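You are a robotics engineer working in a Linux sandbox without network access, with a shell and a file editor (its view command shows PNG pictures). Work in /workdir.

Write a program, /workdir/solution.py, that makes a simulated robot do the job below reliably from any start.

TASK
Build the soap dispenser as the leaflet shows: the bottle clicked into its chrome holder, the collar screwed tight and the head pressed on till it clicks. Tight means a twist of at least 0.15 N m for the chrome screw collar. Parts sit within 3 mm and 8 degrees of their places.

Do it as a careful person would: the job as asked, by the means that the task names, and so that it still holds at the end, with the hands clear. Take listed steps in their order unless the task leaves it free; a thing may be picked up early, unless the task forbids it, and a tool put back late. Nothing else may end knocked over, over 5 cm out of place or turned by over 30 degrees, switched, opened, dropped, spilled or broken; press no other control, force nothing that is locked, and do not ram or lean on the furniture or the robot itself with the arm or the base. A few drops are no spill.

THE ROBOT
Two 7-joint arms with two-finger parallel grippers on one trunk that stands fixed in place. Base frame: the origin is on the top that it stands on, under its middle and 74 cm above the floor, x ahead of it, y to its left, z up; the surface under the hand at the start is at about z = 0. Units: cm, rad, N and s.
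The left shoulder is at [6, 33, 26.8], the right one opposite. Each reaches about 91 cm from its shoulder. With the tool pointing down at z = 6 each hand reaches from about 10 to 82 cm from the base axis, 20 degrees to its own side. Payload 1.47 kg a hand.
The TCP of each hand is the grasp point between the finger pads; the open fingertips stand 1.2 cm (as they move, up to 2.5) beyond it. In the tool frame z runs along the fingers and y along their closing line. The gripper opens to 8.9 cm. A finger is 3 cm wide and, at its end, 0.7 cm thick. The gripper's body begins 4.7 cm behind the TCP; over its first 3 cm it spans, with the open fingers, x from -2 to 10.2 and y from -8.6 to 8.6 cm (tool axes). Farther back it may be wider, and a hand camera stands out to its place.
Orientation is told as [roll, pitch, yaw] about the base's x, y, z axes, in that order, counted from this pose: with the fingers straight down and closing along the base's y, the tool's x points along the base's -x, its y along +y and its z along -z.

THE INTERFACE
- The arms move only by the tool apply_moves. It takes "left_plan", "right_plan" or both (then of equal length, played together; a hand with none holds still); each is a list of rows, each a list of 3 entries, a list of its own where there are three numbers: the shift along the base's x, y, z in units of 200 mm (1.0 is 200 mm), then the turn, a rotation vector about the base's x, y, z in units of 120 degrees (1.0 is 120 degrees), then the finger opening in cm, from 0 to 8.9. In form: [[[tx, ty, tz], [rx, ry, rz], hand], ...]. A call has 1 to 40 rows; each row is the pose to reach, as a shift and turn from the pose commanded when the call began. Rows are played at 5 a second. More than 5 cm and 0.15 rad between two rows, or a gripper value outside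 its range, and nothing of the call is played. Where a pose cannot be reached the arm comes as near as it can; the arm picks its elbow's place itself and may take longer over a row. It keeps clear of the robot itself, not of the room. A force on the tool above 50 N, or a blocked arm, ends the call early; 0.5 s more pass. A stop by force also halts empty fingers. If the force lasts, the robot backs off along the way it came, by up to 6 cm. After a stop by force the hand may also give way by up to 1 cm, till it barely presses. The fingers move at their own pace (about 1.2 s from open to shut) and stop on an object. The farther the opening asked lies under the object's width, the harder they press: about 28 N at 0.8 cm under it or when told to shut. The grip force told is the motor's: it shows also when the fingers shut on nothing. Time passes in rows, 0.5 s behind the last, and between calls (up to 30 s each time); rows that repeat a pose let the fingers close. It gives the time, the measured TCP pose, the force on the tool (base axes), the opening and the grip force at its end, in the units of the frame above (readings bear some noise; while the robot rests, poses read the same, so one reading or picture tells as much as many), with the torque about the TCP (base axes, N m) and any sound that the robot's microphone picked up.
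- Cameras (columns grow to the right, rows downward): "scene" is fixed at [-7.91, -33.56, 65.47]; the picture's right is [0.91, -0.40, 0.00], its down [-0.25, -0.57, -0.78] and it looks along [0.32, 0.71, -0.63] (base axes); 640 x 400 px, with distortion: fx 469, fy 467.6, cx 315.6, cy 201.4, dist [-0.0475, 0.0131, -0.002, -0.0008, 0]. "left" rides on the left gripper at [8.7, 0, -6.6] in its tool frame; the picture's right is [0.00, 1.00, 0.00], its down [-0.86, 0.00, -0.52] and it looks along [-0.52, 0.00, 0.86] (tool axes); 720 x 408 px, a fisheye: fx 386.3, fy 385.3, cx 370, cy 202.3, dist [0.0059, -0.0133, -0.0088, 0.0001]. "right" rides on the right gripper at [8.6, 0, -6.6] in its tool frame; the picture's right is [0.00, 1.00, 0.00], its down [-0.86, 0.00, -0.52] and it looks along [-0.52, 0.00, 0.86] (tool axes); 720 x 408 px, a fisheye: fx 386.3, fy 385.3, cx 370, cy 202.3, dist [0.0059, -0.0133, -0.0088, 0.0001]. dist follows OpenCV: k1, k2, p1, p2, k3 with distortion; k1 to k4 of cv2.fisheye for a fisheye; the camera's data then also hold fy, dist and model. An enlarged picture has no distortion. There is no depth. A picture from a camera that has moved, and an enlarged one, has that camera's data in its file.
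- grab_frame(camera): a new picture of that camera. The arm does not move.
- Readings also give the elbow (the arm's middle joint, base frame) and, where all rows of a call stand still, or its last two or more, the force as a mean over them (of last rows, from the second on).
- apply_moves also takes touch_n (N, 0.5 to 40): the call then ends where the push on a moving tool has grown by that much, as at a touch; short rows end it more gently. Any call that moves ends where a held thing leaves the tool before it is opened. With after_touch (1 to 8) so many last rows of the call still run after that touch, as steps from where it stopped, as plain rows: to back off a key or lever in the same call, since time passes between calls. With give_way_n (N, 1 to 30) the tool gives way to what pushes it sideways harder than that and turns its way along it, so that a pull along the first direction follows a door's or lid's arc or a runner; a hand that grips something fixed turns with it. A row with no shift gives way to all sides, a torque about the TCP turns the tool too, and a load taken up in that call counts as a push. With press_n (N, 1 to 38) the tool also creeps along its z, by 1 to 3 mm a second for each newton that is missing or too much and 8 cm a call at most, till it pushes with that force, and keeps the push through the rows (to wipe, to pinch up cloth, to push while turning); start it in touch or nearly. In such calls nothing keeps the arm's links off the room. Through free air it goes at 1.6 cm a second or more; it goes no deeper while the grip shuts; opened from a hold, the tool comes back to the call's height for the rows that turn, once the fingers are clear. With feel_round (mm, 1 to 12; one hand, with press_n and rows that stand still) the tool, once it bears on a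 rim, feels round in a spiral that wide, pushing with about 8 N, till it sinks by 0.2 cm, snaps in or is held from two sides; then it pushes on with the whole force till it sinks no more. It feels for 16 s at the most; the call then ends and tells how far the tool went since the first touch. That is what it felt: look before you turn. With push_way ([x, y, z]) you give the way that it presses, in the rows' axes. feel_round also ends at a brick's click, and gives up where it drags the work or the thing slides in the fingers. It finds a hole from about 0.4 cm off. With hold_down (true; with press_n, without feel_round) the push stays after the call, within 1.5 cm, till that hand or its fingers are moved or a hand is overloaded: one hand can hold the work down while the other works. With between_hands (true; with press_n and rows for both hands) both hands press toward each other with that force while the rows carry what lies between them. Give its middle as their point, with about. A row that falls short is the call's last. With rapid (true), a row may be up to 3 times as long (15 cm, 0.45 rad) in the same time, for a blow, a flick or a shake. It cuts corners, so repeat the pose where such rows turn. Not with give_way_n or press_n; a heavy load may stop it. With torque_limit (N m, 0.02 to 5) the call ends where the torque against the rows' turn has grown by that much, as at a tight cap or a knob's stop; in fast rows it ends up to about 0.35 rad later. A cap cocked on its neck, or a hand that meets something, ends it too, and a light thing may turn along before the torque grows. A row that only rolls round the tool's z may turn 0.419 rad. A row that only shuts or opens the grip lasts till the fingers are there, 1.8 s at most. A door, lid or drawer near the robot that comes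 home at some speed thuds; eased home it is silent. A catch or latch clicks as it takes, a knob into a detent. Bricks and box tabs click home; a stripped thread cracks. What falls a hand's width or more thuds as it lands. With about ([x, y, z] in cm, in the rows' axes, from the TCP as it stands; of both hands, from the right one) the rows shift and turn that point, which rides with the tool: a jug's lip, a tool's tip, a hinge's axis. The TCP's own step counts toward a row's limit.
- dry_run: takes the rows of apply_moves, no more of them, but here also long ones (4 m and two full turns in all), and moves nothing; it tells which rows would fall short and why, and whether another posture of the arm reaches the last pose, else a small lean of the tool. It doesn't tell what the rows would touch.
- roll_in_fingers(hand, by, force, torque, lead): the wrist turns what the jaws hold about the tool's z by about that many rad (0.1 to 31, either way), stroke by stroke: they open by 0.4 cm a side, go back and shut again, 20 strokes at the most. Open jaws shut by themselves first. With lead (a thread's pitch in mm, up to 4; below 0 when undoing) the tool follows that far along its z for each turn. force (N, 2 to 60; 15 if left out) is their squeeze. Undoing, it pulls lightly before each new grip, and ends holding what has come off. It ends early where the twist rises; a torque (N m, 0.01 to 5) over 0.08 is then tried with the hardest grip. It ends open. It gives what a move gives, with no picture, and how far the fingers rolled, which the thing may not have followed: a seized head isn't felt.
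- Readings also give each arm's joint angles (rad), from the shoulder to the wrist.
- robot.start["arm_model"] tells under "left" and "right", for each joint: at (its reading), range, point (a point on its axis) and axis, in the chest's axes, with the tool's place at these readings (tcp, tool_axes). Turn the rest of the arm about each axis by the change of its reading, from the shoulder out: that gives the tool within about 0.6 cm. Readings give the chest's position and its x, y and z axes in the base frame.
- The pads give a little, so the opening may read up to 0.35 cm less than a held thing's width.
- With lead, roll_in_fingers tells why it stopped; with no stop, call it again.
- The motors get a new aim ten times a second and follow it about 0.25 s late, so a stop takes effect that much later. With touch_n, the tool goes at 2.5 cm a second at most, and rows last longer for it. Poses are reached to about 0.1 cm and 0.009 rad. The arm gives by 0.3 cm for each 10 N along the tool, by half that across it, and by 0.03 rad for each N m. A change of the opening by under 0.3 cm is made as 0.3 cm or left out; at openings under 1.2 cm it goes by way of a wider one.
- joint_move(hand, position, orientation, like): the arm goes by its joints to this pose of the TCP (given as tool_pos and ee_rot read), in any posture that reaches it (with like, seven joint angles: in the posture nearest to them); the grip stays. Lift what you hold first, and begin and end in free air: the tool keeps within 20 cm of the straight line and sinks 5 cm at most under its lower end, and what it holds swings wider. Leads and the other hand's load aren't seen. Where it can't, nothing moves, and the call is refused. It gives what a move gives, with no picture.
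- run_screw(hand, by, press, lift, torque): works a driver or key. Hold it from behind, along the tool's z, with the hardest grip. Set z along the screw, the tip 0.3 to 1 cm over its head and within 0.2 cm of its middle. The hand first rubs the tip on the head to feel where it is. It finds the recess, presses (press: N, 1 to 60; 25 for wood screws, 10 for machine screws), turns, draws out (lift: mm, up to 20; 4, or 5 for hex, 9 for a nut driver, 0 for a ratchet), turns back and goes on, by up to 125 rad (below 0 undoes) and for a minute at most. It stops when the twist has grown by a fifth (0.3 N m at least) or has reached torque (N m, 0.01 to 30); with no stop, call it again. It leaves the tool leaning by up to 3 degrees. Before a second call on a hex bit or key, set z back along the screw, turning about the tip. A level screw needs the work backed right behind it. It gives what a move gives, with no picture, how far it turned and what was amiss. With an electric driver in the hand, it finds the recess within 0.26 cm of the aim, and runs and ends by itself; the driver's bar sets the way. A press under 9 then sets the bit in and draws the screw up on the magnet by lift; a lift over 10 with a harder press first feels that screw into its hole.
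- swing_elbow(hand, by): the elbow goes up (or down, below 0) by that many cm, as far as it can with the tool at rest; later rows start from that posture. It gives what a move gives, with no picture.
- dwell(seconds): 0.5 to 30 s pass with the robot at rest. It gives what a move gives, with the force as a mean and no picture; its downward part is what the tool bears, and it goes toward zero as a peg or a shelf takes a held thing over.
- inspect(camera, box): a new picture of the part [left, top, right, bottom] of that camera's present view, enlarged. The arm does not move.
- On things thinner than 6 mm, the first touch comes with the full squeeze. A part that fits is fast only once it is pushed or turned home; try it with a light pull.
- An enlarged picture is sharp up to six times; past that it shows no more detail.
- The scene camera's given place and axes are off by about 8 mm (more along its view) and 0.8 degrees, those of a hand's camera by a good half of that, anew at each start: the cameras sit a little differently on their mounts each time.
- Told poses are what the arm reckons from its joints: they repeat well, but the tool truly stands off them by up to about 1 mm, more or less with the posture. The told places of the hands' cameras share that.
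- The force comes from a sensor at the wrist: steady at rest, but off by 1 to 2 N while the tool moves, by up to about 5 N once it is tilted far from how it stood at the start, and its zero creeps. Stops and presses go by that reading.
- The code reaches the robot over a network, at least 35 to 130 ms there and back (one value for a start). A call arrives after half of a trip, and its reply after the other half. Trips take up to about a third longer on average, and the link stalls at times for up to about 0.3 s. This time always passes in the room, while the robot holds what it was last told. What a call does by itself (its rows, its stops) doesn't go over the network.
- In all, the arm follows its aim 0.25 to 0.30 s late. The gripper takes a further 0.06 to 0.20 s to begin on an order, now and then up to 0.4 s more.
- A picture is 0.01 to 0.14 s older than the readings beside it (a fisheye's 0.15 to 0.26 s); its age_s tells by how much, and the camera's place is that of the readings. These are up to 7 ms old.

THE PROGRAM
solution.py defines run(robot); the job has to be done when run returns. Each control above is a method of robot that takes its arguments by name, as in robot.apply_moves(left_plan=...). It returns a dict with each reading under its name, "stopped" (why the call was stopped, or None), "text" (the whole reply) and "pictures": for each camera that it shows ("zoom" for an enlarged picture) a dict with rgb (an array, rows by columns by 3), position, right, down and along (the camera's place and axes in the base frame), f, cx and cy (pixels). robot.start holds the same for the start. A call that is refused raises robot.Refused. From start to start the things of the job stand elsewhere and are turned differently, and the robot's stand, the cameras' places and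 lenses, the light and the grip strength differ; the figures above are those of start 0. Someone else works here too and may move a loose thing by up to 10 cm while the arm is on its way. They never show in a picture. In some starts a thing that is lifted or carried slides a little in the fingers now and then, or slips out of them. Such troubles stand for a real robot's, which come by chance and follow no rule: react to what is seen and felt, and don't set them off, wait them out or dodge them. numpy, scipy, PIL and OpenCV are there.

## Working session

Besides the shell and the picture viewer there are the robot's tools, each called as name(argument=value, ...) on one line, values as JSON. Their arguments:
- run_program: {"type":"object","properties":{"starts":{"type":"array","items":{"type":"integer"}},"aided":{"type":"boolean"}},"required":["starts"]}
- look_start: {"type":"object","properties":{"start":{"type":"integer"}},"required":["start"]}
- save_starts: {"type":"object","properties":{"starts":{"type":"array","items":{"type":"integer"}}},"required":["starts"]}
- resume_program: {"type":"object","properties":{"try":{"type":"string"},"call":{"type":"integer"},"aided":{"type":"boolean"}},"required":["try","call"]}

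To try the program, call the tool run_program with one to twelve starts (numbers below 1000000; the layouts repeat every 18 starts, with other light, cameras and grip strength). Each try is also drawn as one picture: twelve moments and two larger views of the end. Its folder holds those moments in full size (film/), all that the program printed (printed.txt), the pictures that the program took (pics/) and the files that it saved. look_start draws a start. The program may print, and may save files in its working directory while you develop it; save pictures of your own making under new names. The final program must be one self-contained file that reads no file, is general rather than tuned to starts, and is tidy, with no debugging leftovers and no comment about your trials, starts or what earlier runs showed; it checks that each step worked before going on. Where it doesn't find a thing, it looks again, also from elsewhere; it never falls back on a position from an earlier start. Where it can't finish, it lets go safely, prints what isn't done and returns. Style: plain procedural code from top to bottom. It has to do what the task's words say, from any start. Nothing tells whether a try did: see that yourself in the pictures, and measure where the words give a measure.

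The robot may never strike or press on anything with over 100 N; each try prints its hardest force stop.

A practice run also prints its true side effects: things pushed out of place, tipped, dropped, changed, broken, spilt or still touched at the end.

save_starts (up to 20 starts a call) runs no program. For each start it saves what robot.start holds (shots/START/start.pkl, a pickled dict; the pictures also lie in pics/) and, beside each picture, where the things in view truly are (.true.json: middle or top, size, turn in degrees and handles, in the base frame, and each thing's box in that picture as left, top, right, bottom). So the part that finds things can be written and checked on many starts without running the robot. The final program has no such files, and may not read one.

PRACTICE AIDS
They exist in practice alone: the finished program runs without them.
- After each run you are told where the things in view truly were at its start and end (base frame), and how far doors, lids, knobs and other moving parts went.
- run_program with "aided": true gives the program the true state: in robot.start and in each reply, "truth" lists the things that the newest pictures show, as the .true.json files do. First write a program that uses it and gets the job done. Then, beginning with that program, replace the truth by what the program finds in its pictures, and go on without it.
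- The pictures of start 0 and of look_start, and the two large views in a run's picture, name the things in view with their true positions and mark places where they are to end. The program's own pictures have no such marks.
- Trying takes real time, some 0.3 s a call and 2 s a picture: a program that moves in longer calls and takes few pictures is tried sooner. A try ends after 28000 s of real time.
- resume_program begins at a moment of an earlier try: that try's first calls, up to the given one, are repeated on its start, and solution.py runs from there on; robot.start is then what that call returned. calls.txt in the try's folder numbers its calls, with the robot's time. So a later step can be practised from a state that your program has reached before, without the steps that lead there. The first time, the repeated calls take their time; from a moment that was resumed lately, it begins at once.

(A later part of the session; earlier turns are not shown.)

```bash
cd /workdir; ls; ls dev dev/src tools; wc -l dev/src/*; cat dev/build.sh dev/ed.py dev/tail.py tools/lg.sh
```

```text
dev
log.txt
pics
runs
shots
solution.py
start0
tools
dev:
am.py
ba0.py
base0.py
build.sh
e1.py
e10.py
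e11.py
e2.py
e3.py
e4.py
e5.py
e6.py
e7.py
e8.py
e9.py
ed.py
fit1.py
fit2.py
fit3.py
geo0.py
holders.pkl
kin0.py
lab.py
m15.pkl
mounts.pkl
pl
src
tail.py
vis0.py

dev/src:
a_basics.py
b_shapes.py
c_vision.py
d_search.py
e_arm.py
f_scene.py
g_plan.py
h_handle.py
i_steps.py

tools:
lg.sh
mont.py
   89 dev/src/a_basics.py
  140 dev/src/b_shapes.py
  208 dev/src/c_vision.py
  117 dev/src/d_search.py
  259 dev/src/e_arm.py
  100 dev/src/f_scene.py
  185 dev/src/g_plan.py
  269 dev/src/h_handle.py
  279 dev/src/i_steps.py
 1646 total
cd /workdir; cat dev/src/*.py > solution.py; [ "$1" = final ] || cat dev/tail.py >> solution.py; python -c "import solution" && wc -l solution.py
import glob
def sub(a,b):
    hits=[f for f in sorted(glob.glob('/workdir/dev/src/*.py')) if a in open(f).read()]
    assert len(hits)==1 and open(hits[0]).read().count(a)==1,(hits,a)
    s=open(hits[0]).read();open(hits[0],'w').write(s.replace(a,b))
def redef(code):
    import re
    name=re.match(r'\s*def (\w+)',code).group(1);rep(name,code)
def rep(name,code):
    import re
    for f in sorted(glob.glob('/workdir/dev/src/*.py')):
        s=open(f).read();m=re.search(r'^def '+name+r'\(.*?\n(?=\n\n\S|\n*\Z)',s,re.S|re.M)
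        if m:
            code=code.strip('\n')
            open(f,'w').write(s[:m.start()]+(code+'\n'+s[m.end():] if code else s[m.end()+2:]));return
    raise KeyError(name)


# ---- development logging
import pickle, sys, time, traceback
np.set_printoptions(precision=2, suppress=True, linewidth=250)
_log = open("log.txt", "w")
_d = dict(n=0, shots=[], truth={}, t0=time.time())
def say(*a):
    print(f"[{_d['n']}]", *a, file=_log, flush=True)
def _who():
    return [f.name for f in traceback.extract_stack() if f.filename.endswith("solution.py") and not f.name.startswith(("_", "<"))]
def _centre(name, pose):
    p = SHAPES[name]["points"]
    return put(pose, ((p.max(0) + p.min(0)) / 2)[None])[0]
def _vs(name, pose):
    t = _d["truth"].get(name)
    s = f"{name} at {_centre(name, pose)} tilt {np.degrees(tilt(pose)):.1f}"
    return s + (f" | TRUE {t['centre']} tilt {t['tilt']} yaw {t['yaw']} (call {t['n']}) err {_centre(name, pose) - t['centre']}" if t else "")
class _Robot:
    def __init__(self, robot):
        self.r, self.start, self.Refused = robot, robot.start, robot.Refused
    def __getattr__(self, control):
        def _f(**k):
            _d["n"] += 1
            try:
                r = getattr(self.r, control)(**k)
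            except self.Refused as e:
                say("  REFUSED", control, str(e)[:200]); raise
            if control == "dry_run":
                if "every row is in reach" not in r["text"]: say("  . dry", r["text"][:260].replace("\n", " "))
                return r
            for t in r.get("truth") or ():
                nm = t["name"].split()[-1]; old = _d["truth"].get(nm)
                if old and nm in PARTS + ("board",) and nm not in taken and length(np.subtract(old["centre"], t["centre"])) > 0.25:
                    say("MOVED", nm, old["centre"], "->", t["centre"], "since call", old["n"])
                _d["truth"][nm] = dict(t, n=_d["n"])
            if control != "inspect":
                h = k.get("hand") or ("left" if "left_plan" in k else "right")
                opts = {a: b for a, b in k.items() if a in ("touch_n", "press_n", "torque_limit")}
                say("  .", "/".join(_who()[-4:-1]), h[0], r[h + "_tool_pos"], "F", r[h + "_force"], "Mz", r[h + "_moment"][2], "o", r[h + "_opening"],
                    r[h + "_gripper_force"], opts or "", (r["stopped"] or "")[:75].replace("the force on the tool changed by as much", "TOUCH"), "HEARD " + r["heard"] if r.get("heard") else "")
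            return r
        return _f
def _wrap(name, after):
    f = globals()[name]
    def _g(*a, **k):
        t = time.process_time()
        r = f(*a, **k)
        s = after(r, *a)
        if s: say(name, s, f"({time.process_time() - t:.0f}s)")
        return r
    globals()[name] = _g
def _shot(p, hand, *a):
    _d["shots"].append(dict(n=_d["n"], who=_who(), png=cv2.imencode(".jpg", p["rgb"], [cv2.IMWRITE_JPEG_QUALITY, 98, cv2.IMWRITE_JPEG_SAMPLING_FACTOR, cv2.IMWRITE_JPEG_SAMPLING_FACTOR_444])[1], f=p["f"], cx=float(p["centre"][0] + .5), cy=float(p["centre"][1] + .5), hand=hand,
                            tool=p["tool"], opening=p["opening"], places=dict(places), held=dict(held), mounts=dict(mounts), built=list(built), truth=dict(_d["truth"]),
                            taken=set(taken), openings=dict(openings), state={k: v for k, v in state.items() if k not in ("robot", "pictures", "lenses", "text")}))
_wrap("look", _shot)
_wrap("fit_mount", lambda r, h, p: f"{h} {r:.2f}")
_wrap("survey", lambda r: "".join("\n      " + _vs(n, places[n]) for n in places if n != "stand") + f"\n      bags {len(state['bags'])}")
_wrap("plan_grasp", lambda p, n, g, f: f"{n} goalz {g[0, 2, 3]:.1f} " + (f"{p['hand']} pitch {np.degrees(np.arctan2(p['grasp'][0, 2], -p['grasp'][2, 2])):.0f} width {p['width']} merit {p['merit']:.2f} at {p['pose'][:3, 3]} way {p['way']}" if p else "NONE"))
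_wrap("find_near", lambda r, n, P: f"score {likeness(n, places[n][None], P, 0.08)[0]:.2f} " + _vs(n, places[n]))
_wrap("close_in", lambda r, n, p: f"{n} {r} last score {_d.get('last')}")
_wrap("likeness", lambda r, *a: _d.update(last=r[:2].round(2)))
_wrap("measure_load", lambda r: f"scores {_d.get('last')} in tool {middle_of(held['name'], held['pose'])} " + _vs(held["name"], tool(held["hand"]) @ held["pose"]))
_wrap("aim", lambda r, h, n: f"score {_d.get('last')} spot {r} " + _vs(n, places[n]))
_wrap("see_on_dispenser", lambda r, h, n: f"score {_d.get('last')} " + _vs(n, places[n]))
_wrap("lower", lambda r, g: f"{held['name']} {r} bottom {(tool(held['hand']) @ held['pose'])[:3, 3]}")
_wrap("press_on", lambda r, *a: f"top {r:.2f} sounds {state['sounds']}")
_wrap("build_in", lambda r, n: f"===== {n} DONE t={state['t']} real={time.time() - _d['t0']:.0f} sounds {state['sounds']}")
_run, _print = run, print
def print(*a, **k):
    if "file" not in k: say("PRINT", *a)
    _print(*a, **k)
def run(robot):
    try:
        _run(_Robot(robot))
    except BaseException:
        say(traceback.format_exc()); raise
    finally:
        say("END cpu", round(time.process_time()), "real", round(time.time() - _d["t0"]))
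        pickle.dump(_d["shots"], open("shots.pkl", "wb"))
# lg.sh run [from to] : summary lines, or all lines in a call range
f=$(ls -d /workdir/runs/*$1 | tail -1)/log.txt
if [ -z "$3" ]; then grep -v '\]   \.' $f | grep -v '^      ' | awk -F'[][]' -v a=${2:-0} '$2>=a' | sed -E 's/ at \[[^]]*\] tilt/ tilt/; s/ \(call [0-9]+\)//; s/ \([0-9]s\)//; s/  +/ /g' | cut -c1-190
else awk -F'[][]' -v a=$2 -v b=$3 '$2>=a && $2<=b' $f | sed -E 's/\/play//; s/  +/ /g; s/stopped in row ([0-9]+) \([a-z]+ hand\)/@\1/' | cut -c1-${4:-170}; fi
```

```bash
cd /workdir; cat dev/src/a_basics.py dev/src/b_shapes.py dev/src/c_vision.py
```

```text
"""Builds the soap dispenser: bottle, seal, chamber, ball, spring, piston, collar, head.

The parts are found by fitting the edges of their shapes to pictures of the hand cameras.
Grasps are chosen with a model of the arms and of everything that was seen on the table.
Lengths are in cm, angles in rad, forces in N. A pose is a 4 x 4 matrix.
"""
import re

import cv2
import numpy as np
from scipy.ndimage import distance_transform_edt
from scipy.sparse.csgraph import dijkstra
from scipy.spatial import cKDTree
from scipy.spatial.distance import cdist
from scipy.spatial.transform import Rotation

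EYE = np.eye(4)
X, Y, UP = np.eye(3)
STILL = np.zeros(3)
FINGERS_DOWN = np.diag([-1.0, 1.0, -1.0])
SIDE = {"left": 1, "right": -1}
DEGREE = np.pi / 180

state = {}      # the robot, its latest readings and what it has heard
mounts = {}     # hand -> pose of its camera in the tool frame
places = {}     # thing -> its pose as last seen
openings = {}   # hand -> the opening last asked of it
held = {}       # hand, name and pose in the tool frame of the part being carried
taken = set()   # parts that have been lifted from where they lay at first
built = []      # parts that are in the dispenser
refuted = []    # (part, spot) where a closer look did not show the part
random = np.random.default_rng(0)


# ---------------------------------------------------------------- poses

def turn(vector):
    return Rotation.from_rotvec(vector).as_matrix()


def turn_vector(matrix):
    return Rotation.from_matrix(matrix).as_rotvec()


def length(v):
    return np.linalg.norm(v, axis=-1)


def unit(v):
    return v / (length(v)[..., None] + 1e-12)


def frame(position=(0, 0, 0), axes=EYE[:3, :3]):
    """A pose, or an array of poses."""
    position, axes = np.asarray(position, float), np.asarray(axes)
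    pose = np.zeros(np.broadcast_shapes(position.shape[:-1], axes.shape[:-2]) + (4, 4))
    pose[..., :3, :3], pose[..., :3, 3], pose[..., 3, 3] = axes, position, 1
    return pose


def inverse(pose):
    axes = pose[..., :3, :3].swapaxes(-1, -2)
    return frame(-(axes @ pose[..., :3, 3:])[..., 0], axes)


def put(pose, points):
    return points @ pose[..., :3, :3].swapaxes(-1, -2) + pose[..., None, :3, 3]


def shifted(pose, by):
    return frame(by) @ pose


def yawed(angles):
    return frame(axes=turn(np.multiply.outer(angles, UP)))


def nudged(pose, change, height=0.0):
    """The pose, shifted by change[:3] and turned by change[3:] about a point of its own z axis."""
    pivot = frame(height * UP)
    moved = pose @ pivot
    moved = frame(moved[..., :3, 3] + change[..., :3], turn(change[..., 3:6]) @ moved[..., :3, :3])
    return moved @ inverse(pivot)


def tilt(pose):
    return np.arccos(np.clip(pose[..., 2, 2], -1, 1))


# ---------------------------------------------------------------- shapes

def loft(levels, sides=32, at=EYE):
    """A grid of surface points through levels (radius, z) or (half x, half y, corner radius, z)."""
    angle = (np.arange(sides) + 0.5) * 2 * np.pi / sides
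    c, s = np.cos(angle), np.sin(angle)
    rings = []
    for level in levels:
        x, y, r, z = level if len(level) == 4 else (level[0], level[0], *level)
        rings.append(np.c_[np.sign(c) * (x - r) + r * c, np.sign(s) * (y - r) + r * s, 0 * c + z])
    return put(at, np.array(rings))


def square(half, corner, z):
    return half, half, corner, z


def post(x, y, radius, low, high):
    return loft([(0, low), (radius, low), (radius, high), (0, high)], 16, frame([x, y, 0]))


def block(low, high, at=EYE):
    x, y, z = (np.array(high) - low) / 2
    return loft([(0, -z), (x, y, 0, -z), (x, y, 0, z), (0, z)], 4, at @ frame(np.add(low, high) / 2))


def wedge(half, depth, height):
    """A wedge that rises along y from its edge on the x axis."""
    side = np.array([[0, 0, 0], [0, depth, 0], [0, depth, height]])
    middle = 0 * side + side.mean(0)
    return np.array([middle - half * X, side - half * X, side + half * X, middle + half * X])


def wire(path, radius, across):
    """A grid of surface points round a path that never runs along the direction 'across'."""
    path = np.array(path, float)
    z = unit(np.gradient(path, axis=0))
    y = unit(np.cross(z, across))
    rings = loft([(radius, 0)], 14, frame(path, np.stack([np.cross(y, z), y, z], -1)))
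    return np.concatenate([0 * rings[:1] + path[0], rings, 0 * rings[:1] + path[-1]])


def spaced(points, spacing):
    """The indices of one point to each cube of that width."""
    return np.unique((points / spacing).round(), axis=0, return_index=True)[1]


def skin(faces, spacing):
    points = []
    for a, b, c, d, _ in faces:
        across, along = (2 + int(1.5 * length(side) / spacing) for side in (b - a, d - a))
        points.extend(np.linspace(np.linspace(a, b, across), np.linspace(d, c, across), along))
    points = np.vstack(points)
    return points[spaced(points, spacing)]


def solid(grids, spacing=0.15):
    """The faces of the grids, points on them, and points along their edges with the normals on either side."""
    faces, edges = [], []
    for grid in grids:
        beside = np.roll(grid, -1, 1)
        corners = [grid[:-1], beside[:-1], beside[1:], grid[1:]]
        normal = unit(np.cross(corners[2] - corners[0], corners[3] - corners[1]))
        faces.append(np.stack(corners + [normal], 2).reshape(-1, 5, 3))
        for end, axis in ((corners[1], 0), (corners[3], 1)):
            edges.append(np.stack([corners[0], end, normal, np.roll(normal, 1, axis)], 2).reshape(-1, 4, 3))
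    faces, edges = np.vstack(faces), np.vstack(edges)
    count = np.ceil(length(edges[:, 1] - edges[:, 0]) / spacing - 0.02).astype(int)
    share = np.concatenate([(np.arange(n) + 0.5) / n for n in count[count > 0]])
    start, end, one, other = np.repeat(edges, count, 0).swapaxes(0, 1)
    points = start + share[:, None] * (end - start)
    return dict(faces=faces[:, :4], normals=faces[:, 4], points=points, tangents=unit(end - start),
                one=one, other=other, sharp=(one * other).sum(1) < 0.88,
                height=points[:, 2].max(), skin=skin(faces, 2 * spacing), sketches={})


CAMERA_MOUNT = frame([8.65, 0, -6.62], turn([-0.4252, -0.4252, 1.5277]))
SHAPES = {
    "holder": solid([
        loft([(0, 0), square(3.79, 1.83, 0), square(3.79, 1.83, 0.4), square(3.64, 1.68, 0.55), (0, 0.55)]),
        loft([square(2.94, 1.34, 2.91), square(3.39, 1.64, 2.91), square(3.39, 1.64, 3.76),
              square(3.29, 1.54, 3.88), square(3.14, 1.54, 3.88), square(2.94, 1.34, 3.68),
              square(2.94, 1.34, 2.91)]),
        block([-5.8, -1.19, 0], [5.8, 1.19, 0.33]),
        post(4.89, 0, 0.48, 0, 0.62), post(-4.89, 0, 0.48, 0, 0.62),
        post(3.19, 0, 0.19, 0.2, 3.6), post(-3.19, 0, 0.19, 0.2, 3.6),
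        post(0, 3.19, 0.19, 0.2, 3.6), post(0, -3.19, 0.19, 0.2, 3.6)], 0.25),
    "bottle": solid([loft([(0, 0), square(2.59, 1.05, 0), square(2.9, 1.35, 0.23), square(2.9, 1.35, 8.3),
                           (1.85, 9.65), (1.85, 11.4), (1.55, 11.4), (0, 7)])], 0.2),
    "seal": solid([loft([(1.155, 0), (1.39, 0), (1.48, 0.1), (1.48, 0.6), (1.9, 0.6), (1.9, 0.9),
                         (1.275, 0.9), (1.155, 0.77), (1.155, 0)])]),
    "chamber": solid([loft([(0, 0), (0.264, 0), (0.264, 5.69), (1.107, 6.33), (1.107, 10.69), (1.7, 10.69),
                            (1.7, 11), (1.0, 11), (0.848, 10.87), (0.848, 7), (0, 6.3)])]),
    "ball": solid([loft([(0.55 * np.sin(a), 0.55 - 0.55 * np.cos(a)) for a in np.linspace(0, np.pi, 17)])]),
    "spring": solid([loft([(0.62, 0.05), (0.78, 0.05), (0.78, 2.55), (0.62, 2.55), (0.62, 0.05)])]),
    "piston": solid([loft([(0, 0), (0.38, 0), (0.5, 0.12), (0.5, 0.5), (0.8, 0.5), (0.8, 1.6), (0.72, 1.7),
                           (0.49, 1.7), (0.49, 5.78), (0.4, 5.78), (0.4, 6.67), (0.28, 6.8), (0, 6.8)])]),
    "collar": solid([loft([(2.0, 0), (2.275, 0), (2.275, 2.37), (2.125, 2.53), (0.86, 2.53), (0.86, 3.32),
                           (0.8, 3.4), (0.545, 3.4), (0.545, 2.25), (2.0, 2.25), (2.0, 0)])]),
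    "head": solid([loft([(0, 0), (0.845, 0), (0.845, 2.52), (1.563, 2.52), (1.563, 2.65), (1.42, 2.8), (0, 2.8)]),
                   wire([(0, -0.5, 2.0), (0, -2.49, 1.83), (0, -3.77, 1.61), (0, -4.71, 1.07)], 0.25, X)]),
    "board": solid([block([-9.5, -4.5, 0], [9.5, 4.5, 0.78]),
                    loft([(1.5, 0.8), (1.5, 8.8), (1.2, 8.8), (1.2, 0.8), (1.5, 0.8)], 16, frame([6.4, 1.8, 0])),
                    post(-7.0, -2.4, 0.6, 0.7, 1.95), post(-4.2, 2.2, 1.1, 0.7, 2.0),
                    post(-1.0, -2.4, 0.55, 0.7, 1.4), post(1.2, 2.6, 0.4, 0.7, 1.3)], 0.25),
    "leaflet": solid([wedge(21.1, 19.3, 26.5)], 0.8),
    "stand": solid([post(0, 0, 5.2, 0, 9.5), block([-8, -2.7, 9.5], [8, 2.7, 12]), post(0, 0, 1.8, 12, 75),
                    post(6, 33, 6.7, 0, 1.3), post(6, 33, 5, 1, 22),
                    post(6, -33, 6.7, 0, 1.3), post(6, -33, 5, 1, 22)], 0.5),
}


def fingertip(opening):
    """How far the fingertips stand beyond the TCP: the fingers swing on links 5.5 cm long."""
    return np.sqrt(5.5 ** 2 - (opening / 2 - 0.9) ** 2) - 2.96


def finger_shape(opening):
    grids = []
    for side in (-1, 1):
        at = frame([0, side * opening / 2, fingertip(opening) - 2], turn(-side * np.pi / 2 * X))
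        grids.append(loft([(0, 0), (1.46, 1.87, 0.29, 0), (1.46, 1.87, 0.29, 0.205), (1.5, 2, 0.25, 0.205),
                           (1.5, 2, 0.25, 0.73), (0, 0.73)], 16, at))
    return solid(grids)


def hand_boxes(opening):
    """Low and high corners of boxes round the half of a hand with y > 0: three for the finger, then the body."""
    half, tip = opening / 2, fingertip(opening)
    return np.array([
        [[-1.5, half, tip - 4], [1.5, half + 0.73, tip]],
        [[-1.0, half, tip - 4], [1.0, half + 1.25, tip - 0.9]],
        [[-1.6, half, tip - 5.5], [1.6, half + 2.8, tip - 4]],
        [[-1.6, min(half, 1.5), -9], [1.6, 5.4 + 0.36 * opening, min(tip - 5.5, -3.9)]],
        [[-2.7, 0, -9], [2.7, 5.1, -4.7]],
        [[-3.8, 0, -28.5], [3.8, 5.1, -9]],
        [[-5.6, 0, -12.8], [8, 1.7, -8]],
        [[7.3, 0, -10], [11, 2.1, -6.4]]])


# ---------------------------------------------------------------- edges in pictures

def prepared(raw, hand, tool, opening):
    """A picture with its gradients, the nearest edge to each pixel and a map of what blocks the view."""
    smooth = cv2.GaussianBlur(np.float32(raw["rgb"]), (0, 0), 0.9)
    light = 8 * (cv2.GaussianBlur(smooth, (0, 0), 8) + 60)
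    dx, dy = cv2.Sobel(smooth, -1, 1, 0) / light, cv2.Sobel(smooth, -1, 0, 1) / light
    grain = max(0.004, float(np.median(np.hypot(dx, dy).max(2))))
    edges = cv2.Canny(np.int16(30 * dx / grain), np.int16(30 * dy / grain), 100, 160, L2gradient=True)
    gap, nearest = distance_transform_edt(edges == 0, return_indices=True)
    edge = np.square(dx + 1j * dy).mean(2)[tuple(nearest)]
    return dict(rgb=raw["rgb"], f=raw["f"], centre=np.array([raw["cx"], raw["cy"]], np.float32) - 0.5,
                hand=hand, tool=tool, opening=opening, dx=dx, dy=dy, gap=np.float32(gap), slant=np.angle(edge),
                depth=np.full(gap.shape, np.inf, np.float32), weight=abs(edge) / (abs(edge) + 0.02 ** 2))


def to_camera(picture):
    return inverse(picture["tool"] @ mounts[picture["hand"]])


def pixels(picture, points):
    return points[..., :2] * (picture["f"] / np.maximum(points[..., 2:], 0.5)) + picture["centre"]


def cover(picture, faces, rim=1):
    """Enters faces, given in the camera's frame, into the picture's depth map."""
    faces, layer = faces[faces[..., 2].min(1) > 0.5], picture["depth"].copy()
    for face in faces[np.argsort(-faces[..., 2].max(1))]:
        corners = np.int32(pixels(picture, face).round())
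        cv2.fillConvexPoly(layer, corners, face[:, 2].max())
        cv2.polylines(layer, [corners], True, face[:, 2].max(), rim)
    picture["depth"] = np.minimum(layer, picture["depth"])


def cover_balls(picture, balls):
    """Enters balls (x, y, z, radius) into the picture's depth map."""
    points = put(to_camera(picture), balls[:, :3])
    layer = picture["depth"].copy()
    for point, radius in zip(points, balls[:, 3]):
        if point[2] > 2 * radius:
            spot = np.int32(pixels(picture, point)).tolist()
            cv2.circle(layer, spot, int(picture["f"] * radius * length(point) / point[2] ** 2), point[2] - radius, -1)
    picture["depth"] = np.minimum(layer, picture["depth"])


def cover_hand(picture):
    faces = solid([block(low, high) for low, high in hand_boxes(picture["opening"])[:5]], 2)["faces"]
    cover(picture, put(inverse(mounts[picture["hand"]]), np.vstack([faces, faces * [1, -1, 1]])), 9)
    return picture


def in_view(picture, points, sunk=0.0):
    """Rows and columns of points in the camera's frame, and whether the picture shows them."""
    rows, columns = picture["depth"].shape
    spot = (pixels(picture, points) + 0.5).astype(np.int32)
    row, column = spot[..., 1].clip(2, rows - 3), spot[..., 0].clip(2, columns - 3)
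    shown = (row == spot[..., 1]) & (column == spot[..., 0]) & (points[..., 2] > 1)
    return row, column, shown & (points[..., 2] < picture["depth"][row, column] + sunk)


def visible_edges(shape, eye):
    """Indices of the shape's outline and crease points that none of its faces hides from the eye."""
    rays = shape["points"] - eye
    one, other = (rays * shape["one"]).sum(1) < 0, (rays * shape["other"]).sum(1) < 0
    index = np.nonzero((one != other) | (shape["sharp"] & one))[0]
    offset = ((shape["faces"][:, 0] - eye) * shape["normals"]).sum(1)
    facing = offset < 0
    corners, rays = shape["faces"][facing] - eye, np.float32(rays[index])
    hidden = rays @ np.float32(shape["normals"][facing].T) < np.float32(offset[facing] - 0.01)
    for k in range(4):
        hidden &= rays @ np.float32(np.cross(corners[:, k - 1], corners[:, k]).T) <= 0
    return index[~hidden.any(1)]


def edge_offsets(picture, shape, pose, reach):
    """Seeks the picture's edges beside those of a shape, whose pose is in the camera's frame.

    Gives the shape's points, their normals in the picture, and each edge's offset and weight.
    Normals and offsets are scaled so that the reach counts as one.
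    """
    index = visible_edges(shape, inverse(pose)[:3, 3])
    index = index[in_view(picture, put(pose, shape["points"][index]))[2]]
    if len(index) < 8:
        return np.zeros((0, 3)), np.zeros((0, 2)), np.zeros(0), np.zeros(0)
    points = put(pose, shape["points"][index])
    spot = pixels(picture, points)
    along = unit(pixels(picture, points + 0.01 * shape["tangents"][index] @ pose[:3, :3].T) - spot)
    normal = np.c_[-along[:, 1], along[:, 0]]
    reach = max(2.0, picture["f"] * min(0.014, reach / points[:, 2].mean()))
    steps = np.arange(-int(reach) - 1, int(reach) + 2)
    lines = np.float32(spot[:, None] + steps[:, None] * normal[:, None])
    dx, dy = (cv2.remap(picture[key], lines, None, cv2.INTER_LINEAR) for key in ("dx", "dy"))
    nx, ny = normal.T[..., None, None]
    across, askew = length(dx * nx + dy * ny), length(dy * nx - dx * ny)[:, 1:-1]
    before, here, after = across[:, :-2], across[:, 1:-1], across[:, 2:]
    weight = ((here >= before) & (here > after) & (here > 2 * askew)) * here ** 2 / (here ** 2 + 0.012 ** 2)
    best = np.arange(len(index)), (weight * here ** 0.3 * np.exp(-1.5 * (steps[1:-1] / reach) ** 2)).argmax(1)
    between = 0.5 * (before - after)[best] / ((before - 2 * here + after)[best] - 1e-9)
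    return points, normal / reach, (steps[best[1] + 1] + between.clip(-0.5, 0.5)) / reach, weight[best]


def adjust(sightings, spread, reaches):
    """The change that best lays shapes on their edges; sightings(change) lists (picture, shape, pose)."""
    change, prior = np.zeros(len(spread)), 1 / (np.square(spread) + 1e-12)
    for reach in reaches:
        normal_matrix, pull = np.diag(prior), -prior * change
        varied = [sightings(change + 1e-4 * step) for step in np.eye(len(change))]
        for k, (picture, shape, pose) in enumerate(sightings(change)):
            points, normal, offset, weight = edge_offsets(picture, shape, pose, reach)
            moved = put(np.array([other[k][2] for other in varied]) @ inverse(pose), points)
            slope = ((pixels(picture, moved) - pixels(picture, points)) * normal).sum(2) / 1e-4
            weight = weight / (1 + (offset / 0.4) ** 2)
            normal_matrix += slope * weight @ slope.T
            pull += slope @ (weight * offset)
        change = change + np.linalg.solve(normal_matrix, pull)
    return change


def agreement(name, pose, pictures):
    """The share of the thing's edges that the pictures show just where they belong."""
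    found = []
    for picture in pictures:
        offset, weight = edge_offsets(picture, SHAPES[name], to_camera(picture) @ pose, 0.06)[2:]
        found.extend(weight * (abs(offset) < 0.55))
    return sum(found) / max(len(found), 20)


def fit(name, pose, pictures, spread, reach=0.2, axes=EYE):
    """Refines a thing's pose. Spread: how far it may shift along and turn about the given axes."""
    shape, local = SHAPES[name], inverse(axes) @ pose
    cameras = [to_camera(picture) @ axes for picture in pictures]

    def sightings(change):
        moved = nudged(local, change, shape["height"] / 2)
        return [(picture, shape, camera @ moved) for picture, camera in zip(pictures, cameras)]

    return axes @ nudged(local, adjust(sightings, spread, np.geomspace(reach, 0.04, 8)), shape["height"] / 2)


def sketches(shape, eyes):
    """For each eye, the indices of 96 of the shape's edge points that are visible from about there."""
    rays = eyes - shape["height"] / 2 * UP
    keys = np.c_[3 * unit(rays), np.log(length(rays))].round() @ [1, 8, 64, 512]
    keys, first, which = np.unique(keys, return_index=True, return_inverse=True)
    for key, eye in zip(keys, eyes[first]):
        if key not in shape["sketches"]:
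            index = visible_edges(shape, eye)
            index = index[spaced(unit(shape["points"][index] - eye) * length(eye), 0.2)]
            shape["sketches"][key] = np.resize(random.permutation(index), 96)
    return np.array([shape["sketches"][key] for key in keys])[which]


def matches(picture, shape, poses, slack, count=96):
    """For poses in the camera's frame: the share of the shape that lies along edges, and the share in view."""
    found, shown = np.zeros((2, len(poses)))
    middle = put(poses, shape["height"] / 2 * UP[None])[:, 0]
    framed = np.nonzero(abs(pixels(picture, middle) / picture["gap"].shape[::-1] - 0.5).max(1) < 0.75)[0]
    for start in range(0, len(framed), 2000):
        some = framed[start:start + 2000]
        pose = np.float32(poses[some])
        index = sketches(shape, inverse(pose)[:, :3, 3])[:, :count]
        points = put(pose, np.float32(shape["points"])[index])
        along = np.float32(shape["tangents"])[index] @ pose[:, :3, :3].swapaxes(1, 2)
        along = along * points[..., 2:] - points * along[..., 2:]
        row, column, seen = in_view(picture, points)
        reach = np.maximum(np.float32(slack * picture["f"]) / points[..., 2], 1.5)
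        alike = -np.cos(2 * np.arctan2(along[..., 1], along[..., 0]) - picture["slant"][row, column])
        alike *= picture["weight"][row, column]
        found[some] = (seen * alike * np.exp(-np.square(picture["gap"][row, column] / reach))).mean(1)
        shown[some] = seen.mean(1)
    return found, shown


def likeness(name, poses, pictures, slack, count=96):
    """How well the pictures show the thing at each pose, from 0 to about 1."""
    found, shown = np.stack([matches(p, SHAPES[name], to_camera(p) @ poses, slack, count) for p in pictures], 1)
    whole = np.minimum(1, 1.5 * shown.max(0)) if name != "leaflet" else 1
    return whole * found.sum(0) / (shown.sum(0) + 0.4)


def climb(rate, pose, spread, slack, height=0.0):
    """Tries poses round the best one so far, ever nearer and with ever less slack."""
    for scale in np.geomspace(1, 0.15, 6):
        changes = random.normal(size=(120, 6)) * spread * scale
        changes[0] = 0
        tries = nudged(pose, changes, height)
        pose = tries[rate(tries, slack * scale).argmax()]
    return pose


def fit_mount(hand, pictures):
    """Finds how the camera sits on its hand from pictures of the fingers; tells how well they fit."""
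    shapes = [finger_shape(picture["opening"]) for picture in pictures]

    def rate(tries, slack):
        return np.mean([matches(p, shape, inverse(tries), slack)[0] for p, shape in zip(pictures, shapes)], 0)

    def sightings(change):
        return [(p, shape, inverse(nudged(rough, change))) for p, shape in zip(pictures, shapes)]

    tries = shifted(CAMERA_MOUNT, random.normal(size=(4000, 3)) * 0.55)
    tries = tries[np.argsort(-rate(tries, 0.2))[:5]]
    tries = np.array([climb(rate, one, [0.15] * 3 + [0] * 3, 0.2) for one in tries])
    rough = tries[rate(tries, 0.05).argmax()]
    mounts[hand] = nudged(rough, adjust(sightings, [0.5] * 3 + [0.02] * 3, np.geomspace(0.12, 0.02, 10)))
    return rate(mounts[hand][None], 0.03)[0]
```

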